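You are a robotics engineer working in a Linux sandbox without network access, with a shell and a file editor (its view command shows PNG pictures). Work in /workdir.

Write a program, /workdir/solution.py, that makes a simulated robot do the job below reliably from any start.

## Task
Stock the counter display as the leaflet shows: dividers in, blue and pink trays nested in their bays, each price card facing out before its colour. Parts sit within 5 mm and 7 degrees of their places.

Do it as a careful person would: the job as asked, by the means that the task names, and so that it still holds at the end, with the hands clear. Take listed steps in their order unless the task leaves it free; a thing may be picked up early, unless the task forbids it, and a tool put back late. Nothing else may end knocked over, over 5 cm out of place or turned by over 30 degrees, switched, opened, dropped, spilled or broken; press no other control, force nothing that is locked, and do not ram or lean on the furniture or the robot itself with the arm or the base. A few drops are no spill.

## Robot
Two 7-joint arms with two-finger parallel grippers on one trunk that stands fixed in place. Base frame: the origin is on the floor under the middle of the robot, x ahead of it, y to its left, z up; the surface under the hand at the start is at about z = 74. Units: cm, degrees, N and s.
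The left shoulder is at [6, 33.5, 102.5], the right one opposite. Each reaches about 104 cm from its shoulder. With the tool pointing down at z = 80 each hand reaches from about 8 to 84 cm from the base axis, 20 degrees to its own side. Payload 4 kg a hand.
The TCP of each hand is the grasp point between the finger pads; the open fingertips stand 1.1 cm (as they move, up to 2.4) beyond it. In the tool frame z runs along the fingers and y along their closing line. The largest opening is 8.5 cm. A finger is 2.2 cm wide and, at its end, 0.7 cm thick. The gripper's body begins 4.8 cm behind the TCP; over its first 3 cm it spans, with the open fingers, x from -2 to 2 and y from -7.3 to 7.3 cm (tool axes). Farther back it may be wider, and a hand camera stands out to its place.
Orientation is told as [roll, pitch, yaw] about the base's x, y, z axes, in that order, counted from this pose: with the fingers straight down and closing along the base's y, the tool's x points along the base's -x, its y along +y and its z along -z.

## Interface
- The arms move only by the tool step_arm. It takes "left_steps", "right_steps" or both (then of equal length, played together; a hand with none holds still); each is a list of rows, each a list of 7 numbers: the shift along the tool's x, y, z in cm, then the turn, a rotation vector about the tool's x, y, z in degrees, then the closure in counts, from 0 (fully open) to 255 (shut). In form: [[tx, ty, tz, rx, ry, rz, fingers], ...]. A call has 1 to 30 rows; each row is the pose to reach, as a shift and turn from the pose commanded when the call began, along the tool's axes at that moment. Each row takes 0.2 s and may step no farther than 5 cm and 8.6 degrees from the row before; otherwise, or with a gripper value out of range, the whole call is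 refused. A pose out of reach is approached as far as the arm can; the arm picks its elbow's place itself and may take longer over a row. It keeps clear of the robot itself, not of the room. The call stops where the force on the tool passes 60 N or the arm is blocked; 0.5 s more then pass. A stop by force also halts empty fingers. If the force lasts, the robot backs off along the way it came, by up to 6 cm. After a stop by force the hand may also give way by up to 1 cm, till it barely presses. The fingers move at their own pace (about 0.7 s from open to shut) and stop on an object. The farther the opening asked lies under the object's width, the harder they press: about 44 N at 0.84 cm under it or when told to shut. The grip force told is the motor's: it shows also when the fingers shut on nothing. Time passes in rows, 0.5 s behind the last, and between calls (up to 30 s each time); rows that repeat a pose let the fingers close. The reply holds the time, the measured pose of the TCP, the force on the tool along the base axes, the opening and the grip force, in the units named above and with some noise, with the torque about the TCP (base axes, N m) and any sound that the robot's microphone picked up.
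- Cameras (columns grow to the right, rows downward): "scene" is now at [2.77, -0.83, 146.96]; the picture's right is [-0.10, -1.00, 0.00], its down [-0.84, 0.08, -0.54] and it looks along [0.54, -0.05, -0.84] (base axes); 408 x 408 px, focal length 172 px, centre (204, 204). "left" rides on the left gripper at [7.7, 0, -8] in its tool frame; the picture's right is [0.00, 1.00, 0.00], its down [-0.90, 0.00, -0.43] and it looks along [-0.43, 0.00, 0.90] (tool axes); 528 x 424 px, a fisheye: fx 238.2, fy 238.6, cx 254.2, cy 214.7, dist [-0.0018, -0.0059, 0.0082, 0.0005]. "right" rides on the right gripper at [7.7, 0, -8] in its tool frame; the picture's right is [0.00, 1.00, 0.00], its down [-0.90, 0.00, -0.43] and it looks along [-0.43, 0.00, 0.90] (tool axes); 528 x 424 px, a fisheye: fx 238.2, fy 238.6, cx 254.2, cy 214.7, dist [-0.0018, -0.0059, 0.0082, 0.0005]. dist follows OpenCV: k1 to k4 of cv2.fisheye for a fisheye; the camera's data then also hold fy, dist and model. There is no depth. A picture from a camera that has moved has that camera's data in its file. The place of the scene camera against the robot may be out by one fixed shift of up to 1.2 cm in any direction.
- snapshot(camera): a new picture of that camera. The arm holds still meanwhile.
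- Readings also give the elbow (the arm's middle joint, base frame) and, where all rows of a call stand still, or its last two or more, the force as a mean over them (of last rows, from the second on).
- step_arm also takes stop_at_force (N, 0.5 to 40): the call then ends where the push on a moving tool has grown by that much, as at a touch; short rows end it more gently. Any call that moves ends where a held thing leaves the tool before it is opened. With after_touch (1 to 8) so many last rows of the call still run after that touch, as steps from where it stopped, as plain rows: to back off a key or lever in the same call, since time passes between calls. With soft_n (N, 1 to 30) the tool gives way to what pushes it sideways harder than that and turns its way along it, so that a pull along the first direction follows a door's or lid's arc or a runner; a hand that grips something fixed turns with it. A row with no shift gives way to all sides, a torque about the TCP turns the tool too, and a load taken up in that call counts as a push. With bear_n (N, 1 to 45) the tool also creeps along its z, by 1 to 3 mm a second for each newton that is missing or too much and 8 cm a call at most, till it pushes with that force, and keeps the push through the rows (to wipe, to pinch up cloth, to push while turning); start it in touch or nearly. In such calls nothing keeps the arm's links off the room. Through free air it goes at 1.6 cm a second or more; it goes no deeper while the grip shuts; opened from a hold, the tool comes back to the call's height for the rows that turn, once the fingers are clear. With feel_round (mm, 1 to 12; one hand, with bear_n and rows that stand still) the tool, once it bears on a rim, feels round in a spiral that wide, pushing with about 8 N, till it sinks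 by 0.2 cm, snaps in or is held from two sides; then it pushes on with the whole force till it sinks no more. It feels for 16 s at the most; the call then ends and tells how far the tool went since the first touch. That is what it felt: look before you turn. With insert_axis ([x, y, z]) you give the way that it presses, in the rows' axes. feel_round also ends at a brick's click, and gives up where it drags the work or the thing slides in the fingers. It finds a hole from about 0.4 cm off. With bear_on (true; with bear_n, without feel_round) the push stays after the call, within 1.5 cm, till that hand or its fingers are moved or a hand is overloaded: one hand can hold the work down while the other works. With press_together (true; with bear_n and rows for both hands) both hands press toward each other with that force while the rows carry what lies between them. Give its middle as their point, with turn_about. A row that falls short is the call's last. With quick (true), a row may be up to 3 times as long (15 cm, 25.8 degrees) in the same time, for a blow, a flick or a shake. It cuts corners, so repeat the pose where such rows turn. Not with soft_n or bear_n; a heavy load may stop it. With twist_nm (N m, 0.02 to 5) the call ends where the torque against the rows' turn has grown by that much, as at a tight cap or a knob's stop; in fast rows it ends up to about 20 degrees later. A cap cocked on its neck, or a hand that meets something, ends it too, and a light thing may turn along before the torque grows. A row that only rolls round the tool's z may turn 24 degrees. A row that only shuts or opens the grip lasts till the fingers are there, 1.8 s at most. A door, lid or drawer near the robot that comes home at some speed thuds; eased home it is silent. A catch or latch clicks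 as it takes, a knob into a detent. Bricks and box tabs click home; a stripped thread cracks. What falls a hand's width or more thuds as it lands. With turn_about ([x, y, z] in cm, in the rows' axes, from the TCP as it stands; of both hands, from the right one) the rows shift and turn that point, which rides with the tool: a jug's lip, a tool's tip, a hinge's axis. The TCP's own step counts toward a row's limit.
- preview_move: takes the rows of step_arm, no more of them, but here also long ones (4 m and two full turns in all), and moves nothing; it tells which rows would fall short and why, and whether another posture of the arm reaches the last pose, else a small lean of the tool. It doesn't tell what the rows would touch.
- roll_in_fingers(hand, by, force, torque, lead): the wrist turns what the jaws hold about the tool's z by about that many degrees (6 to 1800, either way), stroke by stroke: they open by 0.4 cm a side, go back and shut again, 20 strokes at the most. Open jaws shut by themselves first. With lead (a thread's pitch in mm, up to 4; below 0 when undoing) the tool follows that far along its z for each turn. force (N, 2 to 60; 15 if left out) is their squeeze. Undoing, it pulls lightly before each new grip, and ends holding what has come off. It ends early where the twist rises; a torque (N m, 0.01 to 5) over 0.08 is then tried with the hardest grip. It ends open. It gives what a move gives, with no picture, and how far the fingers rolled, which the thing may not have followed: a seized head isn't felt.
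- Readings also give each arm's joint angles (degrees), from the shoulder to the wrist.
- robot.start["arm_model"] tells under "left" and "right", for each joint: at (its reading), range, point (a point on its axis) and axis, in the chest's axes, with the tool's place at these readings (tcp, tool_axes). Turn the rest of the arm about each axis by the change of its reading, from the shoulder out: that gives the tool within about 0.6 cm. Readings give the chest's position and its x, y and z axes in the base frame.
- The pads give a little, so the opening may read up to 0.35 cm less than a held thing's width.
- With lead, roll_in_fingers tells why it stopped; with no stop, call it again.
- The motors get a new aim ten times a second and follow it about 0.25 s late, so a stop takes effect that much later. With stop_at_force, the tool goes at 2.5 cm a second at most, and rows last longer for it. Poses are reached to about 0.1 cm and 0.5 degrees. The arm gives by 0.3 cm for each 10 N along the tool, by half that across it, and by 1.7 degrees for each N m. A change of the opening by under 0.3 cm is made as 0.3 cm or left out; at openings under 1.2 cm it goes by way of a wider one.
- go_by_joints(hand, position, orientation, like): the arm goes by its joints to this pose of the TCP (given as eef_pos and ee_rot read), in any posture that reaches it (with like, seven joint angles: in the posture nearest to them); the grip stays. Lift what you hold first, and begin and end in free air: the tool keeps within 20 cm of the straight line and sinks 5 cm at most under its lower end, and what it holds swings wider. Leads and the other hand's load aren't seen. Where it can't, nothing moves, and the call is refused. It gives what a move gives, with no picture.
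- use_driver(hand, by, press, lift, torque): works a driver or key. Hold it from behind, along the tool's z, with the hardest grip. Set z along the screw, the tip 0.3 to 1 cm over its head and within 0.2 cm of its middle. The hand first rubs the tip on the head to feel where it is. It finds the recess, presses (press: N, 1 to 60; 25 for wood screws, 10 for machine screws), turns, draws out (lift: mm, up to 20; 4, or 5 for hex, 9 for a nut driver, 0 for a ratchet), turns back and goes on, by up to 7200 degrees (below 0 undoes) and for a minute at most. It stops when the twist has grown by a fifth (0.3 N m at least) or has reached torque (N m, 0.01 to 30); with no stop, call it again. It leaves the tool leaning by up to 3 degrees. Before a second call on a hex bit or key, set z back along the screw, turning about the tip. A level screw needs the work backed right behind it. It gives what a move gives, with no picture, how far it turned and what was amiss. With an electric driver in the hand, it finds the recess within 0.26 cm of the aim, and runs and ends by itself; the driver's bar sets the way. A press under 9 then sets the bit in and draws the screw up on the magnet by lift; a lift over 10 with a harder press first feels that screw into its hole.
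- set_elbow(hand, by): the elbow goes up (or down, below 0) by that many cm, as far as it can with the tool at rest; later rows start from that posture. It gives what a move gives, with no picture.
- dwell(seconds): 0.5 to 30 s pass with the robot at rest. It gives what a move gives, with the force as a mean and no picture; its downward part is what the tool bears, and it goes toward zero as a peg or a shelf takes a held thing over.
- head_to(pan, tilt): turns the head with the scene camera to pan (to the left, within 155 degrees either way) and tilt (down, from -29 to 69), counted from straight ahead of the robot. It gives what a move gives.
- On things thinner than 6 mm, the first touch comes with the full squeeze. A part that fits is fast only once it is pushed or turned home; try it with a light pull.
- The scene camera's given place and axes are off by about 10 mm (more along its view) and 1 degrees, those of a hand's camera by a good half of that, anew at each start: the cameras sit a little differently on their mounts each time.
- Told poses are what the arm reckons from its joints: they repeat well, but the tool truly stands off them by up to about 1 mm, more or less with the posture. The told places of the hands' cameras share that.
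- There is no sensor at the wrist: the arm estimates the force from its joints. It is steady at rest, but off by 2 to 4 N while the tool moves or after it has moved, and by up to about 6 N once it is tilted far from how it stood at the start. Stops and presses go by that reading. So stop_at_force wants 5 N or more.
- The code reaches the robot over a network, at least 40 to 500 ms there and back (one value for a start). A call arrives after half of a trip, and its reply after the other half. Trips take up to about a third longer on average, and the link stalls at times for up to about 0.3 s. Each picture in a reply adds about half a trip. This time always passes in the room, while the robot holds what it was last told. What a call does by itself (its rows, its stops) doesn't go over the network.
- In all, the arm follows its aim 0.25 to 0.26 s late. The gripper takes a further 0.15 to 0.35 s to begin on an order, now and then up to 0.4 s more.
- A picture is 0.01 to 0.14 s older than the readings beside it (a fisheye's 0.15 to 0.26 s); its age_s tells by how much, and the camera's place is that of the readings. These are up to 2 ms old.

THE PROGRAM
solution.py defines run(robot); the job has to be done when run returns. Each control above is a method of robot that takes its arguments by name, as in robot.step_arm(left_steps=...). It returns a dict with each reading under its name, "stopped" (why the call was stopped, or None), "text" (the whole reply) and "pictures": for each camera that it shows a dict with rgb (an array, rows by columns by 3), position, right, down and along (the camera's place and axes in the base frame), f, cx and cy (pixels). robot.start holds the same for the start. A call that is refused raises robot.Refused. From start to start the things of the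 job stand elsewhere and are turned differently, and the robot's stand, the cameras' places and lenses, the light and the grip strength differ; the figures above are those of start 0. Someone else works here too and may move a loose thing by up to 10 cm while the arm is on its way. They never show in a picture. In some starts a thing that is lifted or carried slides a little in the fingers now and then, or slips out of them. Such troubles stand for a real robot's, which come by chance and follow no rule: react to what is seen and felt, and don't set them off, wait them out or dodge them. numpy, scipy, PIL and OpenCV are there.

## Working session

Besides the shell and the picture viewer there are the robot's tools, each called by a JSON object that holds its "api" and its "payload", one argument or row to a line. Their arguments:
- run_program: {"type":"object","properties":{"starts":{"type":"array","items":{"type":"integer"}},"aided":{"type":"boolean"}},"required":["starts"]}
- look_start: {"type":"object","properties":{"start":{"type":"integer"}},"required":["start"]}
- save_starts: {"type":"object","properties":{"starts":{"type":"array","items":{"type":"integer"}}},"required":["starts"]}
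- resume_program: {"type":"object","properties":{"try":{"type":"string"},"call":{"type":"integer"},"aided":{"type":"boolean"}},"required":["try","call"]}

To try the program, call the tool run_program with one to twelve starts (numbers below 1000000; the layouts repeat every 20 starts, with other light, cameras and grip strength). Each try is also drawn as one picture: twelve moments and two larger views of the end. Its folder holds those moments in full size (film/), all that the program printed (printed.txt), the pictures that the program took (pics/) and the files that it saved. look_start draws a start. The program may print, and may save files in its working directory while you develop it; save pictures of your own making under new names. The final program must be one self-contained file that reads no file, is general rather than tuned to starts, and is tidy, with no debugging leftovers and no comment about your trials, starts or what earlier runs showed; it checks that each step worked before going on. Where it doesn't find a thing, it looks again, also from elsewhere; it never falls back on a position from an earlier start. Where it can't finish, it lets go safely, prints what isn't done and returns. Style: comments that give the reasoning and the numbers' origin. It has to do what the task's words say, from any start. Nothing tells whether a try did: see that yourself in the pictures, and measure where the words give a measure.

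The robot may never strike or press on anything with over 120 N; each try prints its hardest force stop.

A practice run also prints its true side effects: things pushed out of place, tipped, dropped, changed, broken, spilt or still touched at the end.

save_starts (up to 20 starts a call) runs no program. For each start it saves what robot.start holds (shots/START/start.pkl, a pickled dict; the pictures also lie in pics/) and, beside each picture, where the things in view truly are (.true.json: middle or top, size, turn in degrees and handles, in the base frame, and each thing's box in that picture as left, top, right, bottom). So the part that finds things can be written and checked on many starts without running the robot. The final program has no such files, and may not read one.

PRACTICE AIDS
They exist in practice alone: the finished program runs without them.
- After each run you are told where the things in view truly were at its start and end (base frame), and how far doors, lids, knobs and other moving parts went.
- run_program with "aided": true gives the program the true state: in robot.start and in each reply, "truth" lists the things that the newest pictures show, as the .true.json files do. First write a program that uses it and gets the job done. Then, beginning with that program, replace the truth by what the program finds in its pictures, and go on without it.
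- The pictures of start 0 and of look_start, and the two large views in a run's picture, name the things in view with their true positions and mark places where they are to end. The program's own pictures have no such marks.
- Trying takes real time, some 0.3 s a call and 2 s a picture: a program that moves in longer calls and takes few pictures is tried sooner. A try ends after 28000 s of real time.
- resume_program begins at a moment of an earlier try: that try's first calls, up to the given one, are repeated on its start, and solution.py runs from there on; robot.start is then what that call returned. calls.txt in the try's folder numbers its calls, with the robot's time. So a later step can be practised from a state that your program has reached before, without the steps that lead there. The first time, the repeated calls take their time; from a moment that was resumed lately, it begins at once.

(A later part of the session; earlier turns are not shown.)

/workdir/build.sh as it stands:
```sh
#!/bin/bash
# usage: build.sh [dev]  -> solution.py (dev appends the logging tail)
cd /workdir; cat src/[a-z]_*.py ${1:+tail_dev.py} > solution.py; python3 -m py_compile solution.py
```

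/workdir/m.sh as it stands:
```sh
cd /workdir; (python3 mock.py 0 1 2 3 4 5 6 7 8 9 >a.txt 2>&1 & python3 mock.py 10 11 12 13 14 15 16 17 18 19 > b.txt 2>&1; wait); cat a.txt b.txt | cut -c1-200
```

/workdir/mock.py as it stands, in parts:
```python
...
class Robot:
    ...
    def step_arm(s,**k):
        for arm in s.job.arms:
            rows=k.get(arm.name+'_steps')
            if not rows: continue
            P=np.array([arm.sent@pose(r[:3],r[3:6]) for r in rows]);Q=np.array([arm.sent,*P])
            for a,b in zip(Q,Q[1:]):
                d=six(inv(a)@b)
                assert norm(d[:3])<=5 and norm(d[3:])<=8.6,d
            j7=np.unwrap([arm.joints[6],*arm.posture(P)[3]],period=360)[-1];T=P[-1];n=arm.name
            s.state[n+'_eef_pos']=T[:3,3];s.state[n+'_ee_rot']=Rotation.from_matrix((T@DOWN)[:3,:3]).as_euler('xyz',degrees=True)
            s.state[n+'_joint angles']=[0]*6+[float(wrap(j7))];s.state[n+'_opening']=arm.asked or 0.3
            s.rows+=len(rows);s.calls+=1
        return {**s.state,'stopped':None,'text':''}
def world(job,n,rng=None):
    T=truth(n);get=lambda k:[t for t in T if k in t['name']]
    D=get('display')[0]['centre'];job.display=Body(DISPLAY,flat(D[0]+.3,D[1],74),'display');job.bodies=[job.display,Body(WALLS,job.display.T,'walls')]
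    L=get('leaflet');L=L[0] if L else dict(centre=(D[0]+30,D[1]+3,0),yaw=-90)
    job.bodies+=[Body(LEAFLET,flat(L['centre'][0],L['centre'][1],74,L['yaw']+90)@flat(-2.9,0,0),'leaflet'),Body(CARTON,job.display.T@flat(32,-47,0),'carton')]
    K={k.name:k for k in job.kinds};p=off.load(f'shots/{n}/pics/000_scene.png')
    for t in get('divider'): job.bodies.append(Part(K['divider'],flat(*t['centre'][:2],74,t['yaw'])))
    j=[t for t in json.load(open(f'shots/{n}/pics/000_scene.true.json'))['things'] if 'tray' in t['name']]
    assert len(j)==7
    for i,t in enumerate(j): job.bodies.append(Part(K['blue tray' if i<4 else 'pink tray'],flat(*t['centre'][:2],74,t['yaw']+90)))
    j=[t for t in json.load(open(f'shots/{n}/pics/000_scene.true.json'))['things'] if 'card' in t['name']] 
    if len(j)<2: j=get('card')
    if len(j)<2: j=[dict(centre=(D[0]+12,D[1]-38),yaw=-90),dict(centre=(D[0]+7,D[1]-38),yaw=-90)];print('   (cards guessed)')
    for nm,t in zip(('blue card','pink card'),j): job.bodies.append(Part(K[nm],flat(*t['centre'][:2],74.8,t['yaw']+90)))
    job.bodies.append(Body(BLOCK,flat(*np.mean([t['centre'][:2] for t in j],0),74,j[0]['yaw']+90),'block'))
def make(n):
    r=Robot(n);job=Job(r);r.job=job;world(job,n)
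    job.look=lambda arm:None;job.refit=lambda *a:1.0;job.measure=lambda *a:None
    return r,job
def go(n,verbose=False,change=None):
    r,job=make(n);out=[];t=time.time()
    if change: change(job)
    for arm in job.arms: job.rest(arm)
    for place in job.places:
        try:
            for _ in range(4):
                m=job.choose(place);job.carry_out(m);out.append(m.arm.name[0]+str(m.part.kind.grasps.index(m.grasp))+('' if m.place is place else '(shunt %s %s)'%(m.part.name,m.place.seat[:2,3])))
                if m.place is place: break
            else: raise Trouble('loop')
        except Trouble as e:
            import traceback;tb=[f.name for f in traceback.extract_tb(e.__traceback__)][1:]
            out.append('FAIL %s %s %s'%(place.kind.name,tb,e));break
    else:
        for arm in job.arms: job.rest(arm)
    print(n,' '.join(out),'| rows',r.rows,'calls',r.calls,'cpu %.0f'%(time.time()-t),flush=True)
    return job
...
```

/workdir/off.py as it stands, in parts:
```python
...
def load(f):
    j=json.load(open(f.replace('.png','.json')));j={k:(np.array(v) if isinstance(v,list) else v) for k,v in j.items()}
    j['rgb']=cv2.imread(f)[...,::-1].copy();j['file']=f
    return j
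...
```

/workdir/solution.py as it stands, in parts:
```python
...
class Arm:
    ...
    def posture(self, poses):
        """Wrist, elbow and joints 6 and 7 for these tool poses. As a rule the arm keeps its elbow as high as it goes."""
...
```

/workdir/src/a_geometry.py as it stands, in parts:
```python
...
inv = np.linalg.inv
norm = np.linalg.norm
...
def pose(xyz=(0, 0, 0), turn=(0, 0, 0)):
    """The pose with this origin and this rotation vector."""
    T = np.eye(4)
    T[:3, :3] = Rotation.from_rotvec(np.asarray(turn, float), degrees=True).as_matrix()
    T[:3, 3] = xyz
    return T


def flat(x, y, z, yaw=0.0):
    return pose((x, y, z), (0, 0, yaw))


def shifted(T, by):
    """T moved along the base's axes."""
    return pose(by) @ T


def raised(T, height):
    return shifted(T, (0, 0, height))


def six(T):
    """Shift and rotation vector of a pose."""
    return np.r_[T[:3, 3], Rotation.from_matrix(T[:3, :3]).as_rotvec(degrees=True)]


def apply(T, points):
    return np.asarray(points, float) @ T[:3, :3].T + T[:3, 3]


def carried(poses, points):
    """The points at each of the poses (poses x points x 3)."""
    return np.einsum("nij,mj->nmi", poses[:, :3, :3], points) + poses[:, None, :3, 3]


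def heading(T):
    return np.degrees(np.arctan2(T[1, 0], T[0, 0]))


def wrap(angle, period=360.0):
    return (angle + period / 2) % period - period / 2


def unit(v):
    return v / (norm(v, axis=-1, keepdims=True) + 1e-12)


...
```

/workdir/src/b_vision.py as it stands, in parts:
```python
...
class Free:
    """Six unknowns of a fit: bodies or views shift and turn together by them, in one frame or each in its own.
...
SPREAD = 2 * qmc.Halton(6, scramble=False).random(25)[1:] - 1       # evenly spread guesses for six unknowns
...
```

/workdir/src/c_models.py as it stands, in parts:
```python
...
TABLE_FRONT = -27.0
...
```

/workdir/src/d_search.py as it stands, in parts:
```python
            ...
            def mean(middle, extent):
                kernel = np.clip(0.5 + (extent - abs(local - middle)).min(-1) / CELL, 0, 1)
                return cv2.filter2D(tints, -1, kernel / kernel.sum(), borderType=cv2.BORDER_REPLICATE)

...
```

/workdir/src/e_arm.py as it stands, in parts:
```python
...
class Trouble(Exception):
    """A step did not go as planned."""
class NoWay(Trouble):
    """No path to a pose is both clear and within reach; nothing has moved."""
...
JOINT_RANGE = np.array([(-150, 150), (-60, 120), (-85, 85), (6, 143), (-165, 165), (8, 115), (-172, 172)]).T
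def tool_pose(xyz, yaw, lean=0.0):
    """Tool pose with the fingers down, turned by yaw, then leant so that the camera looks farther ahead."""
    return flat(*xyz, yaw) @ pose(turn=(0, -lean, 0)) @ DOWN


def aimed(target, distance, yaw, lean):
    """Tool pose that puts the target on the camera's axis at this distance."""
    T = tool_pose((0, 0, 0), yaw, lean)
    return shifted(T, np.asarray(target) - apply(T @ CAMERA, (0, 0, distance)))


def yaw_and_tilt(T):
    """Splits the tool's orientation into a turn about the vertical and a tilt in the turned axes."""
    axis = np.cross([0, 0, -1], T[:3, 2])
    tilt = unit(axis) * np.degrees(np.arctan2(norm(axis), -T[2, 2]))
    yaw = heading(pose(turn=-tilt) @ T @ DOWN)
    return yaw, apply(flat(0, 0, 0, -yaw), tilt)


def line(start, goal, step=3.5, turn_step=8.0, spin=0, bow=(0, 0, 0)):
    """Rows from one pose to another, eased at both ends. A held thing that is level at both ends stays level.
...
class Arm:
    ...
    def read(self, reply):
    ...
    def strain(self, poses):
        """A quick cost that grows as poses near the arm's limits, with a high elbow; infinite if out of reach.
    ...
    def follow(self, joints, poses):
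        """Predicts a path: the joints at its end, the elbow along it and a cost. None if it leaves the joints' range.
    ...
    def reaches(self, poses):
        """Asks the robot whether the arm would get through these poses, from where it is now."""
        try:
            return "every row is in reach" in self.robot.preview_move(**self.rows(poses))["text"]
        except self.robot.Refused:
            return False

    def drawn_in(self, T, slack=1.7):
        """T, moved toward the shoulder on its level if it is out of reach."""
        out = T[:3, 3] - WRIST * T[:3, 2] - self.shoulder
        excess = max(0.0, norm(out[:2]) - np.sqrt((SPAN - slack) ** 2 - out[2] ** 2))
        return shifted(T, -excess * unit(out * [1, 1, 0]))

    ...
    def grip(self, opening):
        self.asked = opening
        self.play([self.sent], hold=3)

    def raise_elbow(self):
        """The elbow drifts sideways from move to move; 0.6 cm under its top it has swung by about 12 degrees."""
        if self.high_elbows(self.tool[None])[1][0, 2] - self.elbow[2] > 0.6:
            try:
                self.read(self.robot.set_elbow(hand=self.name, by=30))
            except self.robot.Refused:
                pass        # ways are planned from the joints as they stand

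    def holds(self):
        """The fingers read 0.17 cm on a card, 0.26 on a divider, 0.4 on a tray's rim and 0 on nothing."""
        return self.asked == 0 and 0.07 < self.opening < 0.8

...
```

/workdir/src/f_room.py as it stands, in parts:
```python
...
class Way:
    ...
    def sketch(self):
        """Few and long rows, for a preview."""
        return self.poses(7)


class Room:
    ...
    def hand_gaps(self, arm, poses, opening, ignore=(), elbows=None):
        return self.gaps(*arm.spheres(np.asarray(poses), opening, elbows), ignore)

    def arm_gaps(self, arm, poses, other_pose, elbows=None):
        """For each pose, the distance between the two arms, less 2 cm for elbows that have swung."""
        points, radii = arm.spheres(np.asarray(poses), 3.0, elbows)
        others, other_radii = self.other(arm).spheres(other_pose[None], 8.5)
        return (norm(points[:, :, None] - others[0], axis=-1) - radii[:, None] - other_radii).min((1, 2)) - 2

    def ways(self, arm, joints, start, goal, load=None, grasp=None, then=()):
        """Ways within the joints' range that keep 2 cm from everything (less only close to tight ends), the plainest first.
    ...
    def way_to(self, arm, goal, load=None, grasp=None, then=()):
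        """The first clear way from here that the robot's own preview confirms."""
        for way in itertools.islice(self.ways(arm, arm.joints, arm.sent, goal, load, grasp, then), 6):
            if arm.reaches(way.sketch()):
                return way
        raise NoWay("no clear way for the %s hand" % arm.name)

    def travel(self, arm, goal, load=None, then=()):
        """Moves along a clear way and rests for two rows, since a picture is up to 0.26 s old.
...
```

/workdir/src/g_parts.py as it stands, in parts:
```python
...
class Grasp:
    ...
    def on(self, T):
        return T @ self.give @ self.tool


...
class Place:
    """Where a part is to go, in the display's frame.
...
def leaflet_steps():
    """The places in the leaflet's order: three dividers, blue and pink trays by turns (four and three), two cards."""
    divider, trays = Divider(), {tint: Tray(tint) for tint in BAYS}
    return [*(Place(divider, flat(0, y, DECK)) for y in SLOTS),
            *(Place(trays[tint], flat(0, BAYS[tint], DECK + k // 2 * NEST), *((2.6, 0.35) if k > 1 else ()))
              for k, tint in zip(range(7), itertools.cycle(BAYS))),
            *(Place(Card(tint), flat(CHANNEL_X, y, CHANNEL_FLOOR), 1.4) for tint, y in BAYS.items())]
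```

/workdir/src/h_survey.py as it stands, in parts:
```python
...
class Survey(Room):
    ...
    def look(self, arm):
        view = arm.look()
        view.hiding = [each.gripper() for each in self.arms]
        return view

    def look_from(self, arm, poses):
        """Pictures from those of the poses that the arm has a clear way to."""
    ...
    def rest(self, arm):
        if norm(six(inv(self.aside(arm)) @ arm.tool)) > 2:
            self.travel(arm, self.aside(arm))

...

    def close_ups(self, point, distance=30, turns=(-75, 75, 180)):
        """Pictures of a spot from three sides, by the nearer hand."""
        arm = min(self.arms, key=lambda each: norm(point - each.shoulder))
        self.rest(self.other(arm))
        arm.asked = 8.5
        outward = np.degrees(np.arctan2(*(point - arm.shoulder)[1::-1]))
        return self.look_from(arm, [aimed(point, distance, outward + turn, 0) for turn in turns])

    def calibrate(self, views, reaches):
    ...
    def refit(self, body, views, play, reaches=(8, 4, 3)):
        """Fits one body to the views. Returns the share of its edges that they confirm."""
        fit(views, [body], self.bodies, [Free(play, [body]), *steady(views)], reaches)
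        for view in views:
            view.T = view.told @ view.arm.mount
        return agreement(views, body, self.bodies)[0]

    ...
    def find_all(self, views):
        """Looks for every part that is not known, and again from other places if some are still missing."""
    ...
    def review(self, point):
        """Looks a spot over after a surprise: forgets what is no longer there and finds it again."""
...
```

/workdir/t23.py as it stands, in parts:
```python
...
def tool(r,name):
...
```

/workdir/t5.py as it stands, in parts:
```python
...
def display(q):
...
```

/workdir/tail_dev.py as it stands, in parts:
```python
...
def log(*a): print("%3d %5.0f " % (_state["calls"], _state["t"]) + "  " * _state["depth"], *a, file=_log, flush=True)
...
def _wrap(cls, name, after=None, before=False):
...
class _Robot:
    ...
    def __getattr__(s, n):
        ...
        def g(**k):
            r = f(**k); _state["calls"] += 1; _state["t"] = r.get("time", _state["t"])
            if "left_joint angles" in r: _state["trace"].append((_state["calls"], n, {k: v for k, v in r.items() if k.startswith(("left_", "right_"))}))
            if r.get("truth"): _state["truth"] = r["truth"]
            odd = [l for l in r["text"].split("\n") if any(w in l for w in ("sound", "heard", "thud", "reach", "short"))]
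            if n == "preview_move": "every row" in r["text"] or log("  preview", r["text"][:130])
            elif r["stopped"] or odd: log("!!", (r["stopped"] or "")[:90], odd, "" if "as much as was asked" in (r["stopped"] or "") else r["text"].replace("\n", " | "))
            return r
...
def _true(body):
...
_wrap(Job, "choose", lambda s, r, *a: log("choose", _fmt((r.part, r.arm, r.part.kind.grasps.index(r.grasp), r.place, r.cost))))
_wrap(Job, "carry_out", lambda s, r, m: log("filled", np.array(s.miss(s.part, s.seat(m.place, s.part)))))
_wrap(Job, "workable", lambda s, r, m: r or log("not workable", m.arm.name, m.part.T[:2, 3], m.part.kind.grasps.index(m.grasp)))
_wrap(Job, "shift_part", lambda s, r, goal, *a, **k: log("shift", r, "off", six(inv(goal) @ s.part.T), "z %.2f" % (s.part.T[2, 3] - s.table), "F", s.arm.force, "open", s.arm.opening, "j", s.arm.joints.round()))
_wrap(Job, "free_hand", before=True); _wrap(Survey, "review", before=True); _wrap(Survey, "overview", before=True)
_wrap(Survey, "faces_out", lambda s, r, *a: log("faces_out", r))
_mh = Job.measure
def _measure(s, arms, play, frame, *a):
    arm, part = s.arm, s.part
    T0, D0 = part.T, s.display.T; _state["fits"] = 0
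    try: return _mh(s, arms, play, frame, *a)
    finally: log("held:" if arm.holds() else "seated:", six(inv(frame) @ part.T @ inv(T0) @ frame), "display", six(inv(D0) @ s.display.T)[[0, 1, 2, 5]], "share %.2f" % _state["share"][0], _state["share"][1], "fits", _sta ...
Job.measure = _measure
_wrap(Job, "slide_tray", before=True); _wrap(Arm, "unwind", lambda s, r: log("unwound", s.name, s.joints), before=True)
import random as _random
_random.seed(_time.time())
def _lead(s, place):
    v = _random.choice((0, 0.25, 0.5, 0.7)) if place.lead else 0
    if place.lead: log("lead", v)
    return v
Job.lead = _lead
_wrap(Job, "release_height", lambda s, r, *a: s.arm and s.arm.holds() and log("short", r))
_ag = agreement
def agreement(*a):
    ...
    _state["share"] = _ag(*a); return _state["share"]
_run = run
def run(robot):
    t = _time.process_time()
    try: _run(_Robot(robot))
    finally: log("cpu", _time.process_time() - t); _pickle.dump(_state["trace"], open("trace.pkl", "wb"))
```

View /workdir/v/a.png

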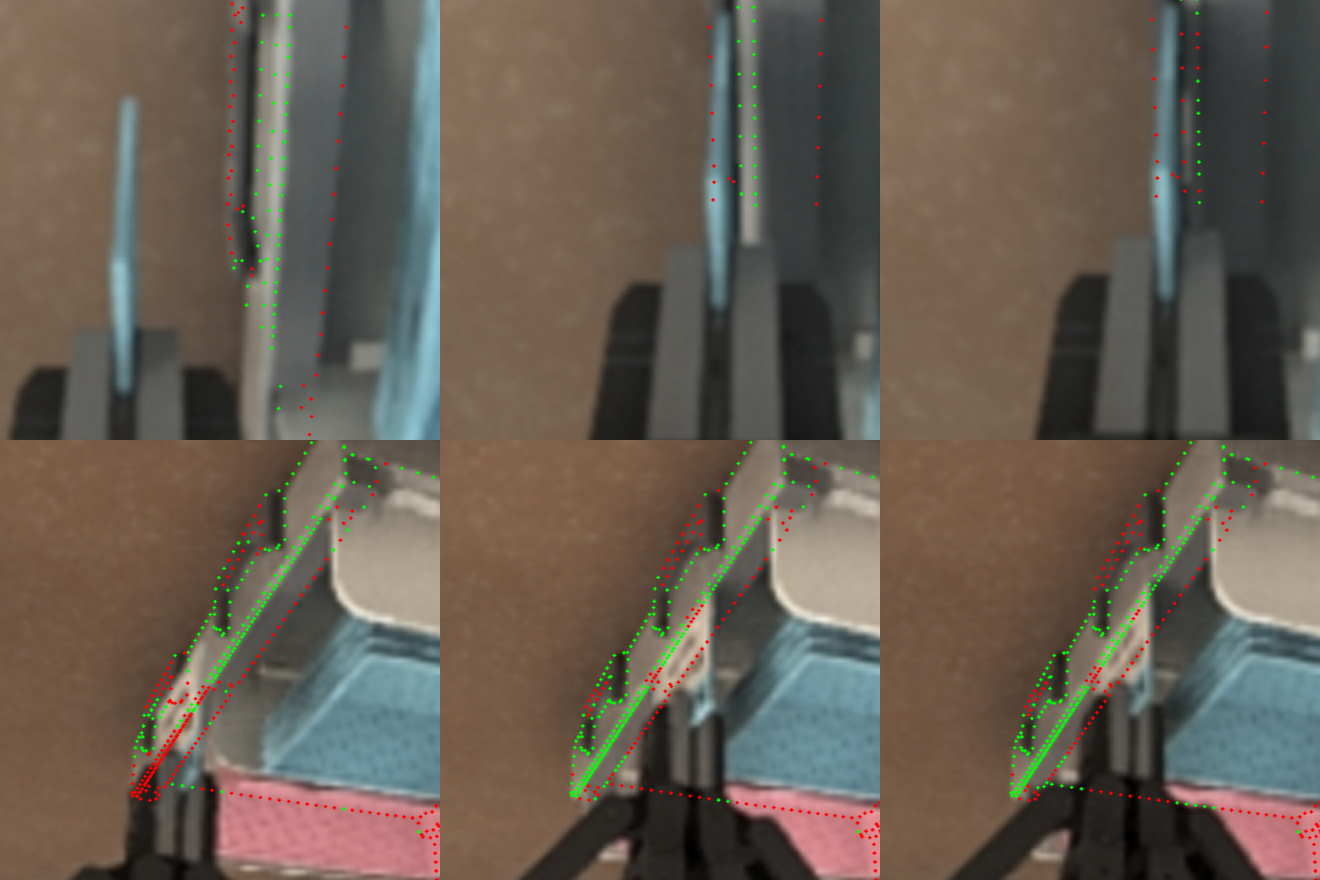

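```bash
cd /workdir && cp -r src old/src_mid && python3 - <<'E'
import re
def sub(f,a,b,n=1):
    s=open(f).read(); assert s.count(a)>=1,(f,a); open(f,'w').write(s.replace(a,b) if n==0 else s.replace(a,b,n))
sub('src/g_parts.py','(2.6, 0.35)','(2.6, 0.55)')
sub('src/h_survey.py','''    def close_ups(self, point, distance=30, turns=(-75, 75, 180)):
        """Pictures of a spot from three sides, by the nearer hand."""
        arm = min(self.arms, key=lambda each: norm(point - each.shoulder))
        self.rest(self.other(arm))
        arm.asked = 8.5
        outward = np.degrees(np.arctan2(*(point - arm.shoulder)[1::-1]))
        return self.look_from(arm, [aimed(point, distance, outward + turn, 0) for turn in turns])
''','''    def nearer(self, point):
        """The hand that is nearer to a point; the other one makes room."""
        arm = min(self.arms, key=lambda each: norm(point - each.shoulder))
        self.rest(self.other(arm))
        return arm

    def close_ups(self, point, distance=30, turns=(-75, 75, 180), lean=0):
        """Pictures of a spot from several sides."""
        arm = self.nearer(point)
        arm.asked = 8.5
        outward = np.degrees(np.arctan2(*(point - arm.shoulder)[1::-1]))
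        return self.look_from(arm, [aimed(point, distance, outward + turn, lean) for turn in turns])
''')
E
cat > src/i_plan.py <<'E'


# ---------------------------------------------------------------- choosing what to take, and how

CARRY = 7.0                 # a carried part passes this far over the table: 2 cm over any loose thing
BACK = pose((0, 0, -7))     # from a grasp to where the fingers are clear and the camera sees the part


class Move:
    """A part to be brought to a place by an arm; `seat` is the part's pose there."""

    def __init__(self, part, place, arm, grasp, seat):
        self.part, self.place, self.arm, self.grasp, self.seat, self.cost = part, place, arm, grasp, seat, 0.0


class Planner(Survey):

    def loose(self, kind=None):
        return [part for part in self.parts(kind) if not part.place]

    def lifted(self, T):
        return T @ pose((0, 0, max(CARRY - (T[2, 3] - self.table), 3.0)))

    def before(self, seat, ahead, height):
        """A pose over a seat and toward the robot: a divider's seat is only 1.5 mm from the header."""
        return shifted(seat, self.display.T[:3, :3] @ (-ahead, 0, height))

    def stops(self, move):
        """Where the part stops on its way; at the first stop it is measured in the fingers.

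        A card is shown to the other hand over the bare table: at its place it would be white before the light wall.
        """
        over = self.before(move.seat, 2.5, max(move.part.kind.mouth + 2, CARRY - move.place.seat[2, 3]))
        shown = self.display.T @ flat(-19, 0, CARRY, 90 * move.arm.side)
        return [shown, over] if move.part.kind in self.cards else [over]

    def taking(self, move):
        """The tool's poses before the part, on it, and with the part lifted."""
        at = move.grasp.on(move.part.T)
        return at @ BACK, at, self.lifted(move.part.T @ move.grasp.give) @ move.grasp.tool

    def placing(self, move, grasp):
        """The tool's poses at the stops, at the seat, and drawn back from there."""
        return [T @ grasp for T in (*self.stops(move), move.seat, move.seat @ grasp @ BACK @ inv(grasp))]

    def release_height(self, move, tool):
        """How far over `tool` the fingers have to stay to keep 1 mm from the things round the seat as they open."""
        heights = np.arange(0, move.place.drop + 0.05, 0.1)
        poses = [raised(tool, height) for height in heights]
        gaps = [self.hand_gaps(move.arm, poses, opening, [move.part]) for opening in (0.3, 0.9, move.part.kind.opening)]
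        clear = np.min(gaps, 0) > 0.1
        return heights[clear.argmax()] if clear.any() else None

    def effort(self, arm, poses):
        if self.arm_gaps(arm, poses, self.aside(self.other(arm))).min() < 1:
            return np.inf
        return arm.strain(poses) + norm(poses[1][:3, 3] - arm.shoulder) / 40

    def takings(self, part, T):
        """(arm, grasp, cost) for each way to take the part at pose T; room and reach to spare make it cheap."""
        for arm, grasp in itertools.product(self.arms, part.kind.grasps):
            at = grasp.on(T)
            cost = grasp.cost + self.effort(arm, [at @ BACK, at, self.lifted(T @ grasp.give) @ grasp.tool])
            if cost < np.inf:
                gap = self.hand_gaps(arm, [at, *line(at, at @ BACK, 2)], grasp.opening, [part]).min()
                if gap > 0.15:
                    yield arm, grasp, cost + 2 / (gap + 0.3)

    def moves(self, part, place, takings):
        """The takings that also do at the place, cheapest first."""
        moves = []
        for (arm, grasp, cost), turn in itertools.product(takings, part.kind.turns):
            move = Move(part, place, arm, grasp, self.display.T @ place.seat @ flat(0, 0, 0, turn))
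            goal = move.seat @ grasp.tool
            if place in self.places and goal[:3, 2] @ self.display.T[:3, 0] < -0.1:     # it would lean over the header
                continue
            move.cost = cost + self.effort(arm, self.placing(move, grasp.tool))
            drop = self.release_height(move, goal) if move.cost < np.inf else None
            if drop is not None:
                move.cost += drop + 2 * part.failures.count((arm, grasp))
                moves.append(move)
        return sorted(moves, key=lambda move: move.cost)

    def workable(self, move):
        """Whether the arm can follow a clear way to the part and on to the place."""
        arm, (before, at, lifted), (stop, *onward) = move.arm, self.taking(move), self.placing(move, move.grasp.tool)
        self.rest(self.other(arm))
        arm.raise_elbow()
        arm.asked = move.grasp.opening
        try:
            approach = self.way_to(arm, before, then=(at, lifted))
        except NoWay:
            return False
        carries = self.ways(arm, approach.joints, lifted, stop, move.part, move.grasp.tool, onward)
        return any(arm.reaches([*approach.sketch(), at, lifted, *way.sketch(), *onward]) for way in itertools.islice(carries, 3))

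    def free_spots(self, part):
        """Places on the table, 3 cm from everything else, where the part could be set down."""
        spots = [flat(x, y, 0, yaw) for x in (-20, -12, -3, 6, 14) for y in range(-48, 49, 6) for yaw in (0, 45, 90, 135)]
        outlines = carried(self.display.T @ np.array(spots), part.shape.outline)
        inside = apply(inv(self.display.T), outlines)[..., 0].min(1) > TABLE_FRONT
        clear = self.gaps(outlines, 0, [part], table=False) > 3
        return [Place(part.kind, spot) for spot, good in zip(spots, inside & clear) if good]

    def shunts(self, part, place):
        """Moves of a part to spots from where it can be brought to the place, or, without a place, just out of the way."""
        takings, moves = list(self.takings(part, part.T)), []
        spots = self.free_spots(part) if takings else []
        for spot in spots[::1 + len(spots) // 25]:
            onward = self.moves(part, place, self.takings(part, self.display.T @ spot.seat)) if place else []
            for move in self.moves(part, spot, takings)[:2] if onward or not place else []:
                move.cost += onward[0].cost if place else 0
                moves.append(move)
        return sorted(moves, key=lambda move: move.cost)

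    def options(self, place):
        """Moves toward filling the place: straight there, else by way of the table, else clearing a neighbour away."""
        parts = self.loose(place.kind)
        direct = [move for part in parts for move in self.moves(part, place, self.takings(part, part.T))]
        yield from sorted(direct, key=lambda move: move.cost)[:30]
        if place.kind not in self.cards:
            for part in parts:
                yield from self.shunts(part, place)[:10]
        for other in self.loose():
            if other.kind not in self.cards and any(0 < norm(other.T[:3, 3] - part.T[:3, 3]) < 18 for part in parts):
                yield from self.shunts(other, None)[:10]

    def choose(self, place):
        for move in self.options(place):
            if self.workable(move):
                return move
        raise Trouble("no %s can be taken" % place.kind.name)
E
cat > src/j_job.py <<'E'


# ---------------------------------------------------------------- the job

SEATED = (0.4, 0.4, 0.3, 3, 3, 3)       # how far a part that was just let go may lie off its seat
KNOWN = (0.05, 0.02, 0.05, 0.05, 0.3, 0.05)     # how far a card that was just measured may lie off in the fingers
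FEEL = (0, 0, 0.12, -0.12, 0.25, -0.25)     # sideways steps to find a slot; the slots leave 0.8 to 2.4 mm to either side
ATTEMPTS = 8


class Job(Planner):

    def __init__(self, robot):
        super().__init__(robot)
        self.arm = self.part = self.home = None     # the hand at work, its part, and where that was taken from

    def seat(self, place, near):
        """A part's pose in its place, the way round that is nearest to the pose `near`."""
        seats = [self.display.T @ place.seat @ flat(0, 0, 0, turn) for turn in place.kind.turns]
        return max(seats, key=lambda T: T[:3, 0] @ near[:3, 0])

    def miss(self, part, goal):
        """How far the part is from a pose: cm at its middle, and degrees."""
        off, middle = inv(goal) @ part.T, part.shape.outline.mean(0)
        return norm(apply(off, middle) - middle), norm(six(off)[3:])

    def grasp(self):
        """The tool's pose in the frame of the held part."""
        return inv(self.part.T) @ self.arm.tool

    def measure(self, views, play, frame, stack=()):
        """Fits the part and the display to the same pictures, so that the arms' own errors drop out.

        Trays in `stack` slide with the part. A poor fit starts anew from guesses twice as wide as `play`;
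        one of those has to be clearly better to count.
        """
        part, fixed = self.part, [self.display, *(each for each in self.parts() if each.place and each is not self.part)]
        things = [part, *fixed, *views]
        start, results = [thing.T for thing in things], []

        def restore(poses):
            for thing, T in zip(things, poses):
                thing.T = T

        for guess in [np.zeros(6), *(2 * np.array(play) * SPREAD)]:
            restore(start)
            unknowns = [Free(play, [part], frame), Free((0.3, 0.3, 0.05, 0.02, 0.02, 0.5), fixed, self.display.T),
                        Free((0.6, 0.6, 0.001, 0.001, 0.001, 3), [part, *stack] * bool(stack), part.T),
                        *(Free([0.1] * 6, [view]) for view in views[1:])]
            part.T = frame @ pose(guess[:3], guess[3:]) @ inv(frame) @ part.T
            fit(views, [part, self.display], self.bodies, unknowns, (14, 7, 4, 3))
            share = agreement(views[-1:], part, self.bodies)[0] * (agreement(views, self.display, self.bodies)[0] > 0.35)
            results.append((share - 0.1 * bool(results), [thing.T for thing in things]))
            if results[-1][0] > 0.6:
                break
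        share, poses = max(results, key=lambda result: result[0])
        restore(poses if share > 0.45 else start)
        if share <= 0.45:
            raise Trouble("the %s is not seen where it should be" % part.name)

    def watch(self, helper, poses):
        """Posts the free hand to look at the face of the held divider or card, clear of the holding hand's poses."""
        course = [T for a, b in zip(poses, poses[1:]) for T in line(a, b, 5, 15)]
        target = apply(self.part.T, (0, 0, 0.5 if isinstance(self.part.kind, Divider) else 2))
        helper.asked = 8.5
        for distance, turn, lean in itertools.product((27, 32, 38, 44), (87, 70, 105), (33, 20)):
            T = helper.drawn_in(aimed(target, distance, heading(self.display.T) - turn * helper.side, lean), 2.7)
            if helper.strain([T]) < np.inf and self.arm_gaps(self.arm, [poses[0], *course], T).min() > 2.5:
                try:
                    return self.travel(helper, T)
                except NoWay:
                    continue
        raise NoWay("no post for the %s hand to watch from" % helper.name)

    def pick(self, move):
        """Looks at the part from just above, takes it and lifts it."""
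        arm, part = move.arm, move.part
        before, *onward = self.taking(move)
        self.travel(arm, before, then=onward)
        if self.refit(part, [self.look(arm)], part.kind.play) < 0.45:
            raise Trouble("the %s is not where it was" % part.name)
        at = move.grasp.on(part.T)
        arm.move(at @ pose((0, 0, -4)))
        if not arm.move(at, 0.6, hold=1, stop_at_force=7):
            raise Trouble("the fingers met something over the " + part.name)
        arm.grip(0)
        if not arm.holds():
            raise Trouble("the fingers missed the " + part.name)
        self.home = part.T = arm.tool @ inv(move.grasp.tool)
        self.shift_part(self.lifted(part.T), 2.0)

    def shift_part(self, goal, step=1.0, **options):
        """Moves the held part straight to a pose. False if the arm was stopped."""
        arm, part, grasp = self.arm, self.part, self.grasp()
        done = arm.move(goal @ grasp, step, hold=2, **options)
        part.T = arm.tool @ inv(grasp)
        if not arm.holds():
            raise Trouble("the %s slipped out of the fingers" % part.name)
        return done

    def line_up(self, move, arms):
        """Measures how the part lies in the fingers and holds it just over its seat, till the pictures show it there."""
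        part, play = self.part, self.part.kind.slide
        first, *others = self.stops(move)
        self.shift_part(first, 2.0)
        self.measure([self.look(arm) for arm in arms], play, self.arm.tool)
        for stop in others:
            self.shift_part(stop, 2.0)
            arms, play = arms[:1], KNOWN
        for _ in range(4):
            self.shift_part(self.before(self.seat(move.place, move.seat), 0.25, part.kind.mouth + 0.8))
            self.measure([self.look(arm) for arm in arms], play, self.arm.tool)
            move.seat = self.seat(move.place, move.seat)
            shift, turn = self.miss(part, self.before(move.seat, 0.25, part.kind.mouth + 0.8))
            if shift < 0.4 and turn < 3:
                return
        raise Trouble("the %s does not stay still in the fingers" % part.name)

    def lower(self, seat, short, aside):
        """Lowers the held part, with a guard on the force, till it is `short` over its seat; else it lifts it again."""
        aim = shifted(seat, aside * unit(self.arm.tool[:3, 1] * [1, 1, 0]))
        self.shift_part(raised(aim, self.part.kind.mouth + 0.4))
        self.shift_part(raised(aim, short or -0.15), 0.25, stop_at_force=6)
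        if self.part.T[2, 3] - seat[2, 3] < short + 0.4:
            return True
        self.shift_part(raised(aim, self.part.kind.mouth + 1.5))
        return False

    def insert(self, move, arms):
        """Brings the held part over its place, lines it up by sight and lowers it."""
        arm, part = move.arm, move.part
        stop, *onward = self.placing(move, self.grasp())
        self.travel(arm, stop, part, onward)
        for helper in arms[1:]:
            self.watch(helper, [stop, *onward])
        for aside in FEEL:
            self.line_up(move, arms)
            seat = shifted(move.seat, move.place.lead * unit((arm.tool - part.T)[:3, 3] * [1, 1, 0]))
            short = self.release_height(move, seat @ self.grasp())
            if short is None:
                break
            if self.lower(seat, short, aside):
                return
        raise Trouble("the %s does not go into its place" % part.name)

    def let_go(self):
        self.arm.grip(self.part.kind.opening)
        self.arm.move(self.arm.sent @ BACK, 2.0, hold=2)

    def slide_tray(self, seat):
        """Presses on the tray's floor with 8 N and slides it to the seat; the trays it is nested in go along."""
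        arm = self.arm = self.nearer(seat[:3, 3])
        arm.asked = 4.0
        touch = min((self.part.T @ tool_pose((0, 0, 2.7), yaw) for yaw in (-90, 90)), key=lambda T: arm.strain([T]))
        self.travel(arm, raised(touch, 8), then=[touch])
        arm.move(touch, 0.6, stop_at_force=7)
        arm.play([arm.sent], hold=7, bear_n=8)
        goal = seat @ self.grasp()
        arm.move(raised(goal, arm.sent[2, 3] - goal[2, 3]), 0.1, hold=2, bear_n=8)
        arm.move(raised(arm.sent, 11), 2.0, hold=2)

    def settle(self, place, arms):
        """Checks by sight how the part sits; a tray that is over 2.5 mm or 2.5 degrees off is slid right."""
        part = self.part
        stack = [each for each in self.parts(part.kind) if each.place and each is not part and isinstance(part.kind, Tray)]
        for last in (False, False, False, True):
            for each in (part, *stack):
                each.T = self.seat(each.place or place, each.T)
            if part.kind in self.cards:
                views = self.close_ups(apply(part.T, (0, 0, 2.5)), 23, (-15, 25), 15)
            else:
                views = [self.look(arm) for arm in arms]
            self.measure(views, SEATED, part.T, stack)
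            shift, turn = self.miss(part, self.seat(place, part.T))
            if last or not isinstance(part.kind, Tray) or (shift < 0.25 and turn < 2.5):
                break
            self.slide_tray(self.seat(place, part.T))
            arms = [self.arm]
        if shift > 0.45 or turn > 6:
            raise Trouble("the %s does not sit right" % part.name)
        part.place = place

    def carry_out(self, move):
        arm, part, place = move.arm, move.part, move.place
        self.arm, self.part = arm, part
        arms = [arm, self.other(arm)] if place in self.places and not isinstance(place.kind, Tray) else [arm]
        self.pick(move)
        self.insert(move, arms)
        self.let_go()
        if place in self.places:
            self.settle(place, arms)

    def free_hand(self):
        """Sets a held part down where it was taken from, and draws the fingers clear."""
        arm, part = self.arm, self.part
        if arm and arm.holds():
            self.shift_part(raised(part.T, max(0.0, self.table + CARRY - part.T[2, 3])))
            self.rest(self.other(arm))
            self.travel(arm, self.lifted(self.home) @ self.grasp(), part)
            any(self.lower(self.home, 0, aside) for aside in FEEL)
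            self.let_go()
        elif arm and arm.tool[2, 3] < self.table + 10:
            self.let_go()

    def recover(self, move):
        """Empties the hand and looks the table over after any trouble."""
        self.free_hand()
        if move:
            self.bodies.remove(move.part)
            self.review(move.part.T[:3, 3])
            for part in self.loose(move.part.kind):
                part.failures.append((move.arm, move.grasp))
        else:
            self.find_all([])

    def stock(self, place):
        """Fills one place."""
        for _ in range(ATTEMPTS):
            move = self.arm = self.part = None
            try:
                move = self.choose(place)
                self.carry_out(move)
                if move.place is place:
                    return
            except Trouble as trouble:
                print("%s; looking again" % trouble)
                if not move:
                    raise
                self.recover(move)
        raise Trouble("no %s could be put in" % place.kind.name)
E
python3 - <<'E'
def sub(f,a,b):
    s=open(f).read(); assert a in s,(f,a); open(f,'w').write(s.replace(a,b))
f='/workdir/mock.py'
sub(f,'''            j7=np.unwrap([arm.joints[6],*arm.posture(P)[3]],period=360)[-1];T=P[-1];n=arm.name
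''','''            T=P[-1];n=arm.name;keep=JOINT_RANGE.copy();JOINT_RANGE[:]=[[-999]*7,[999]*7];J,El,_=arm.follow(arm.joints,np.repeat(P,2,0));JOINT_RANGE[:]=keep
            if (J<keep[0]-4).any() or (J>keep[1]+4).any(): print('   joints out',n,J.round())
''')
sub(f,'''s.state[n+'_joint angles']=[0]*6+[float(wrap(j7))];''','''s.state[n+'_joint angles']=J;s.state[n+'_elbow']=El[-1];''')
sub(f,'''def world(''','''    def set_elbow(s,hand,by):
        arm=[a for a in s.job.arms if a.name==hand][0];keep=JOINT_RANGE.copy();JOINT_RANGE[:]=[[-999]*7,[999]*7];s.calls+=1;s.elbows+=1
        J=arm.joints;best=arm.follow(J,[arm.tool]*3)
        for sign in (1,-1):
            while True:
                c=arm.follow(best[0]+[0,0,2*sign,0,0,0,0],[arm.tool]*4)
                if c[1][-1,2]<=best[1][-1,2]+1e-3 or (c[0]<keep[0]).any() or (c[0]>keep[1]).any(): break
                best=c
        JOINT_RANGE[:]=keep;s.state[hand+'_joint angles']=best[0];s.state[hand+'_elbow']=best[1][-1]
        return {**s.state,'stopped':None,'text':''}
    elbows=0
def world(''')
sub(f,"'calls',r.calls,","'calls',r.calls,'elbows',r.elbows,")
f='/workdir/tail_dev.py'
sub(f,'''s.seat(m.place, s.part)''','s.seat(m.place, s.part.T)')
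sub(f,'''"F", s.arm.force, ''','')
s=open(f).read()
a=s.index('_mh = Job.measure');b=s.index('_run = run')
s=s[:a]+'''_mh = Job.measure
def _measure(s, views, play, frame, *a):
    arm, part = s.arm, s.part
    T0, D0 = part.T, s.display.T; _state["fits"] = 0
    _state.setdefault("measures", []).append(dict(call=_state["calls"], play=play, frame=frame, part=part.number, stack=[b.number for b in (a[0] if a else [])], views=[(v.arm.name, v.T, [(h.T, x.opening) for h, x in zip(v.hiding, s.arms)]) for v in views],
        bodies=[(b.name, b.number, b.T, getattr(b, "place", None) and s.places.index(b.place) + 1) for b in s.bodies], truth=_state["truth"]))
    try: return _mh(s, views, play, frame, *a)
    finally: log("held:" if arm.holds() else "seated:", six(inv(frame) @ part.T @ inv(T0) @ frame), "D", six(inv(D0) @ s.display.T)[[0, 1, 2, 5]], "share %.2f/%.2f" % (_ag(views[-1:], part, s.bodies)[0], _ag(views, s.display, s.bodies)[0]), "fits", _state["fits"], _true(part), "" if arm.holds() else "est %s" % apply(inv(s.display.T) @ part.T, (0, 0, 0)))
Job.measure = _measure
_wrap(Job, "slide_tray", before=True)
_wrap(Job, "release_height", lambda s, r, *a: s.arm and s.arm.holds() and log("short", r))
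_ag = agreement
_fit = fit
def fit(*a):
    _state["fits"] = _state.get("fits", 0) + 1
    return _fit(*a)
'''+s[b:]
s=s.replace('''_pickle.dump(_state["trace"], open("trace.pkl", "wb"))''','''_pickle.dump(_state["trace"], open("trace.pkl", "wb")); _pickle.dump(_state.get("measures"), open("measures.pkl", "wb"))''')
s=s.replace('''            if n == "preview_move":''','''            if n == "set_elbow": log("elbow", k["hand"], r[k["hand"] + "_joint angles"], r["text"].split("\\n")[0][:100])
            if n == "preview_move":''')
open(f,'w').write(s)
E
./build.sh dev; time python3 mock.py 1
```

```text
1 r0 r25 l25 l7 l7 l7 r13 r0 l21 r13 r0 r0 | rows 2066 calls 191 elbows 6 cpu 9
real	0m9.398s
user	0m9.469s
sys	0m0.096s
```

```bash
cd /workdir && time bash m.sh
```

```text
0 r0 r0 l0 l21 r16 r2 r2 r14 l22 r0 r7 r1 | rows 2028 calls 194 elbows 8 cpu 10
1 r0 r25 l25 l7 l7 l7 r13 r0 l21 r13 r0 r0 | rows 2066 calls 191 elbows 6 cpu 8
2 r25 l25 l10 r0 r14 l7 r0 r0 l11 l7 r0 r0 | rows 2040 calls 192 elbows 7 cpu 9
3 r0 l25 l25 l7 l21 r0 l21 r16 r18 r35 r0 r0 | rows 2109 calls 191 elbows 4 cpu 8
4 r0 r0 l25 l21 l21 r14 l7 r2 l21 l42 r0 r0 | rows 2228 calls 199 elbows 9 cpu 10
5 r0 l0 l0 r0 l7 l23 l21 l7 l3 r0 r0 r0 | rows 2036 calls 197 elbows 10 cpu 8
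6 r0 l0 l35 l9 r0 r9 r0 l9 l14 r18 r0 r0 | rows 2134 calls 197 elbows 10 cpu 9
7 r25 l25 l25 l21 l21 r0 l8 r14 r35 r14 r0 r0 | rows 2218 calls 196 elbows 3 cpu 9
8 r0 l0 l35 l21 r14 l21 l21 r2 l16 r35 r0 r0 | rows 2105 calls 194 elbows 7 cpu 10
9 r0 r0 l10 l23 l21 l7 l8 r14 l15 r2 r0 r0 | rows 2095 calls 196 elbows 10 cpu 9
Traceback (most recent call last):
  File "/workdir/mock.py", line 73, in <module>
    for n in map(int,sys.argv[1:]) if sys.argv[1:] else range(20): go(n)
                                                                   ~~^^^
  File "/workdir/mock.py", line 58, in go
    for arm in job.arms: job.rest(arm)
                         ~~~~~~~~^^^^^
  File "src/h_survey.py", line 55, in rest
    self.travel(arm, self.aside(arm))
    ~~~~~~~~~~~^^^^^^^^^^^^^^^^^^^^^^
  File "src/f_room.py", line 102, in travel
    done = arm.play(self.way_to(arm, goal, load, grasp, then).poses(), hold=2)
                    ~~~~~~~~~~~^^^^^^^^^^^^^^^^^^^^^^^^^^^^^^
  File "src/f_room.py", line 91, in way_to
    raise NoWay("no clear way for the %s hand" % arm.name)
dev.NoWay: no clear way for the left hand
real	1m31.609s
user	1m31.951s
sys	0m0.266s
```

```bash
cd /workdir && cat > t25.py <<'E'
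from mock import *
for n in range(20):
    r,job=make(n)
    print(n,[(a.joints.round(),round(a.follow(a.joints,[a.tool])[2],1) if a.follow(a.joints,[a.tool]) else None, a.sent[:3,3].round(),np.round(yaw_and_tilt(a.sent)[0])) for a in job.arms])
E
python3 t25.py | sed 's/array//g; s/np.float64//g'
```

```text
0 [(([  3.,  15., -28.,  83.,   7.,  84., 149.]), (1.9), ([ 43.,  16., 109.]), (0.0)), (([ -1.,  20., -40.,  83.,  13.,  82., 141.]), (1.8), ([ 44., -14., 107.]), (0.0))]
1 [(([ -4.,  28., -36.,  79.,  16.,  78., 148.]), (1.8), ([ 51.,  18., 102.]), (0.0)), (([-20.,  32., -56.,  87.,  27.,  75., 141.]), (1.9), ([ 50., -22., 100.]), (0.0))]
2 [(([  25.,   22.,   50.,   92.,  -18.,   74., -152.]), (2.1), ([ 48.,  40., 101.]), (-0.0)), (([ 22.,  23., -16.,  80.,   6.,  78., 142.]), (1.6), ([ 45.,  -8., 104.]), (0.0))]
3 [(([  7.,  19., -30.,  80.,   9.,  83., 144.]), (1.8), ([ 44.,  13., 108.]), (0.0)), (([-45.,  30., -81.,  84.,  30.,  91., 145.]), (3.9), ([ 45., -30., 109.]), (0.0))]
4 [(([-14.,  26., -41.,  88.,  18.,  72., 150.]), (1.9), ([ 49.,  23., 100.]), (0.0)), (([  2.,  22., -38.,  86.,  14.,  77., 140.]), (1.7), ([ 44., -13., 104.]), (0.0))]
5 [(([  36.,   30.,   68.,   88.,  -28.,   81., -146.]), (2.3), ([ 50.,  38., 102.]), (0.0)), (([ -2.,  19., -40.,  81.,  12.,  84., 142.]), (1.8), ([ 44., -14., 108.]), (0.0))]
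6 [(([  34.,   26.,   64.,   84.,  -23.,   84., -149.]), (2.3), ([ 49.,  39., 106.]), (0.0)), (([ 10.,  22., -30.,  78.,  11.,  83., 140.]), (1.7), ([ 45., -11., 107.]), (0.0))]
7 [(([ 14.,  23., -26.,  80.,  10.,  79., 140.]), (1.7), ([ 45.,   9., 104.]), (0.0)), (([-39.,  40., -83.,  93.,  40.,  83., 133.]), (4.4), ([ 47., -27., 101.]), (0.0))]
8 [(([-40.,  33., -73.,  83.,  31.,  87., 148.]), (2.7), ([ 49.,  31., 106.]), (0.0)), (([ 20.,  23., -19.,  79.,   8.,  79., 141.]), (1.7), ([ 45.,  -8., 105.]), (0.0))]
9 [(([ -9.,  22., -30.,  88.,  11.,  72., 158.]), (2.1), ([ 49.,  24., 101.]), (0.0)), (([-28.,  30., -63.,  85.,  27.,  81., 144.]), (2.1), ([ 49., -24., 104.]), (-0.0))]
10 [(([-39.,  35., -97.,  89.,  35.,  95., 123.]), (5.4), ([ 40.,  22., 109.]), (0.0)), (([  8.,  23., -33.,  83.,  13.,  78., 139.]), (1.7), ([ 45., -11., 104.]), (0.0))]
11 [(([ -2.,  13., -30.,  87.,   6.,  82., 152.]), (2.0), ([ 42.,  19., 108.]), (-0.0)), (([-16.,  29., -53.,  79.,  23.,  82., 144.]), (1.9), ([ 50., -21., 105.]), (0.0))]
12 [(([-17.,  32., -53.,  86.,  26.,  74., 142.]), (1.8), ([50., 21., 99.]), (0.0)), (([ -9.,  18., -45.,  86.,  13.,  81., 143.]), (1.9), ([ 43., -17., 107.]), (0.0))]
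13 [(([  26.,   28.,   42.,   87.,  -19.,   72., -161.]), (2.4), ([53., 34., 99.]), (0.0)), (([  2.,  22., -38.,  83.,  13.,  80., 139.]), (1.7), ([ 44., -12., 106.]), (0.0))]
14 [(([  6.,  17., -29.,  81.,   8.,  84., 146.]), (1.8), ([ 44.,  14., 109.]), (0.0)), (([-25.,  38., -66.,  80.,  35.,  83., 141.]), (2.2), ([ 53., -24., 101.]), (0.0))]
15 [(([ -1.,  12., -29.,  86.,   6.,  84., 152.]), (2.0), ([ 42.,  19., 109.]), (0.0)), (([-27.,  32., -68.,  80.,  29.,  88., 141.]), (2.3), ([ 49., -24., 107.]), (0.0))]
16 [(([ -3.,  18., -39.,  81.,  11.,  85., 144.]), (1.9), ([ 43.,  15., 109.]), (0.0)), (([-28.,  31., -68.,  79.,  29.,  88., 142.]), (2.3), ([ 49., -24., 107.]), (0.0))]
17 [(([ -9.,  24., -32.,  88.,  13.,  72., 156.]), (2.0), ([ 49.,  23., 100.]), (0.0)), (([  5.,  33., -31.,  76.,  17.,  76., 144.]), (1.7), ([ 53., -13., 100.]), (0.0))]
18 [(([-25.,  36., -70.,  83.,  34.,  84., 135.]), (2.3), ([ 50.,  22., 103.]), (0.0)), (([-26.,  34., -64.,  88.,  31.,  77., 139.]), (2.1), ([ 49., -23., 100.]), (0.0))]
19 [(([  4.,  20., -34.,  84.,  11.,  79., 142.]), (1.7), ([ 44.,  13., 106.]), (0.0)), (([-46.,  35., -86.,  88.,  35.,  89., 140.]), (5.4), ([ 45., -30., 106.]), (0.0))]
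```

```bash
cd /workdir && sed -i 's/ or (c\[0\]<keep\[0\]).any() or (c\[0\]>keep\[1\]).any(): break/ or abs(c[0][6])>175: break/' mock.py && python3 - <<'E'
import pickle
s=pickle.load(open('/workdir/shots/10/start.pkl','rb'));print(s['arm_model']['left']['range'],s['arm_model']['right']['range'])
E
(python3 mock.py 10 11 12 13 14 >a.txt 2>&1 & python3 mock.py 15 16 17 18 19 > b.txt 2>&1; wait); cat a.txt b.txt | cut -c1-200
```

```text
[[-175.0, 175.0], [-126.0, 126.0], [-175.0, 175.0], [2.0, 145.0], [-175.0, 175.0], [-117.0, 117.0], [-175.0, 175.0]] [[-175.0, 175.0], [-126.0, 126.0], [-175.0, 175.0], [2.0, 145.0], [-175.0, 175.0], [-117.0, 117.0], [-175.0, 175.0]]
10 r0 r0 l0 r0 l7 l21 r2 r0 l21 l7 r0 r0 | rows 2093 calls 194 elbows 7 cpu 9
11 r0 r0 l0 l7 r16 r0 l7 l7 l21 r13 r0 r0 | rows 2166 calls 199 elbows 6 cpu 9
12 r0 r0 r0 l21 l7 l7 l8 r16 l25 r27 r0 r0 | rows 2039 calls 191 elbows 6 cpu 8
13 r0 r0 l10 r14 l21 l21 r16 r0 l25 l7 r0 r0 | rows 2044 calls 189 elbows 5 cpu 9
14 r0 r35 l25 r0 l7 l9 l7 r14 l7 r4 r0 r0 | rows 2090 calls 193 elbows 8 cpu 9
15 r0 r0 l0 l7 l21 r0 r16 r14 l7 l54 r0 r0 | rows 2187 calls 198 elbows 6 cpu 19
16 r0 r0 r27 l7 r16 l7 r16 r0 l21 r13 r0 r0 | rows 2157 calls 197 elbows 8 cpu 8
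17 r0 r0 r25 r0 l21 l21 l7 r0 l7 l7 r0 r0 | rows 1994 calls 193 elbows 7 cpu 8
18 r0 r0 r35 l21 l7 l9 l14 r2 r8 r2 r0 r0 | rows 2029 calls 194 elbows 11 cpu 9
19 r0 r0 l0 l7 l21 r14 l9 l7 l8 r2 r0 r0 | rows 2125 calls 192 elbows 6 cpu 9
```

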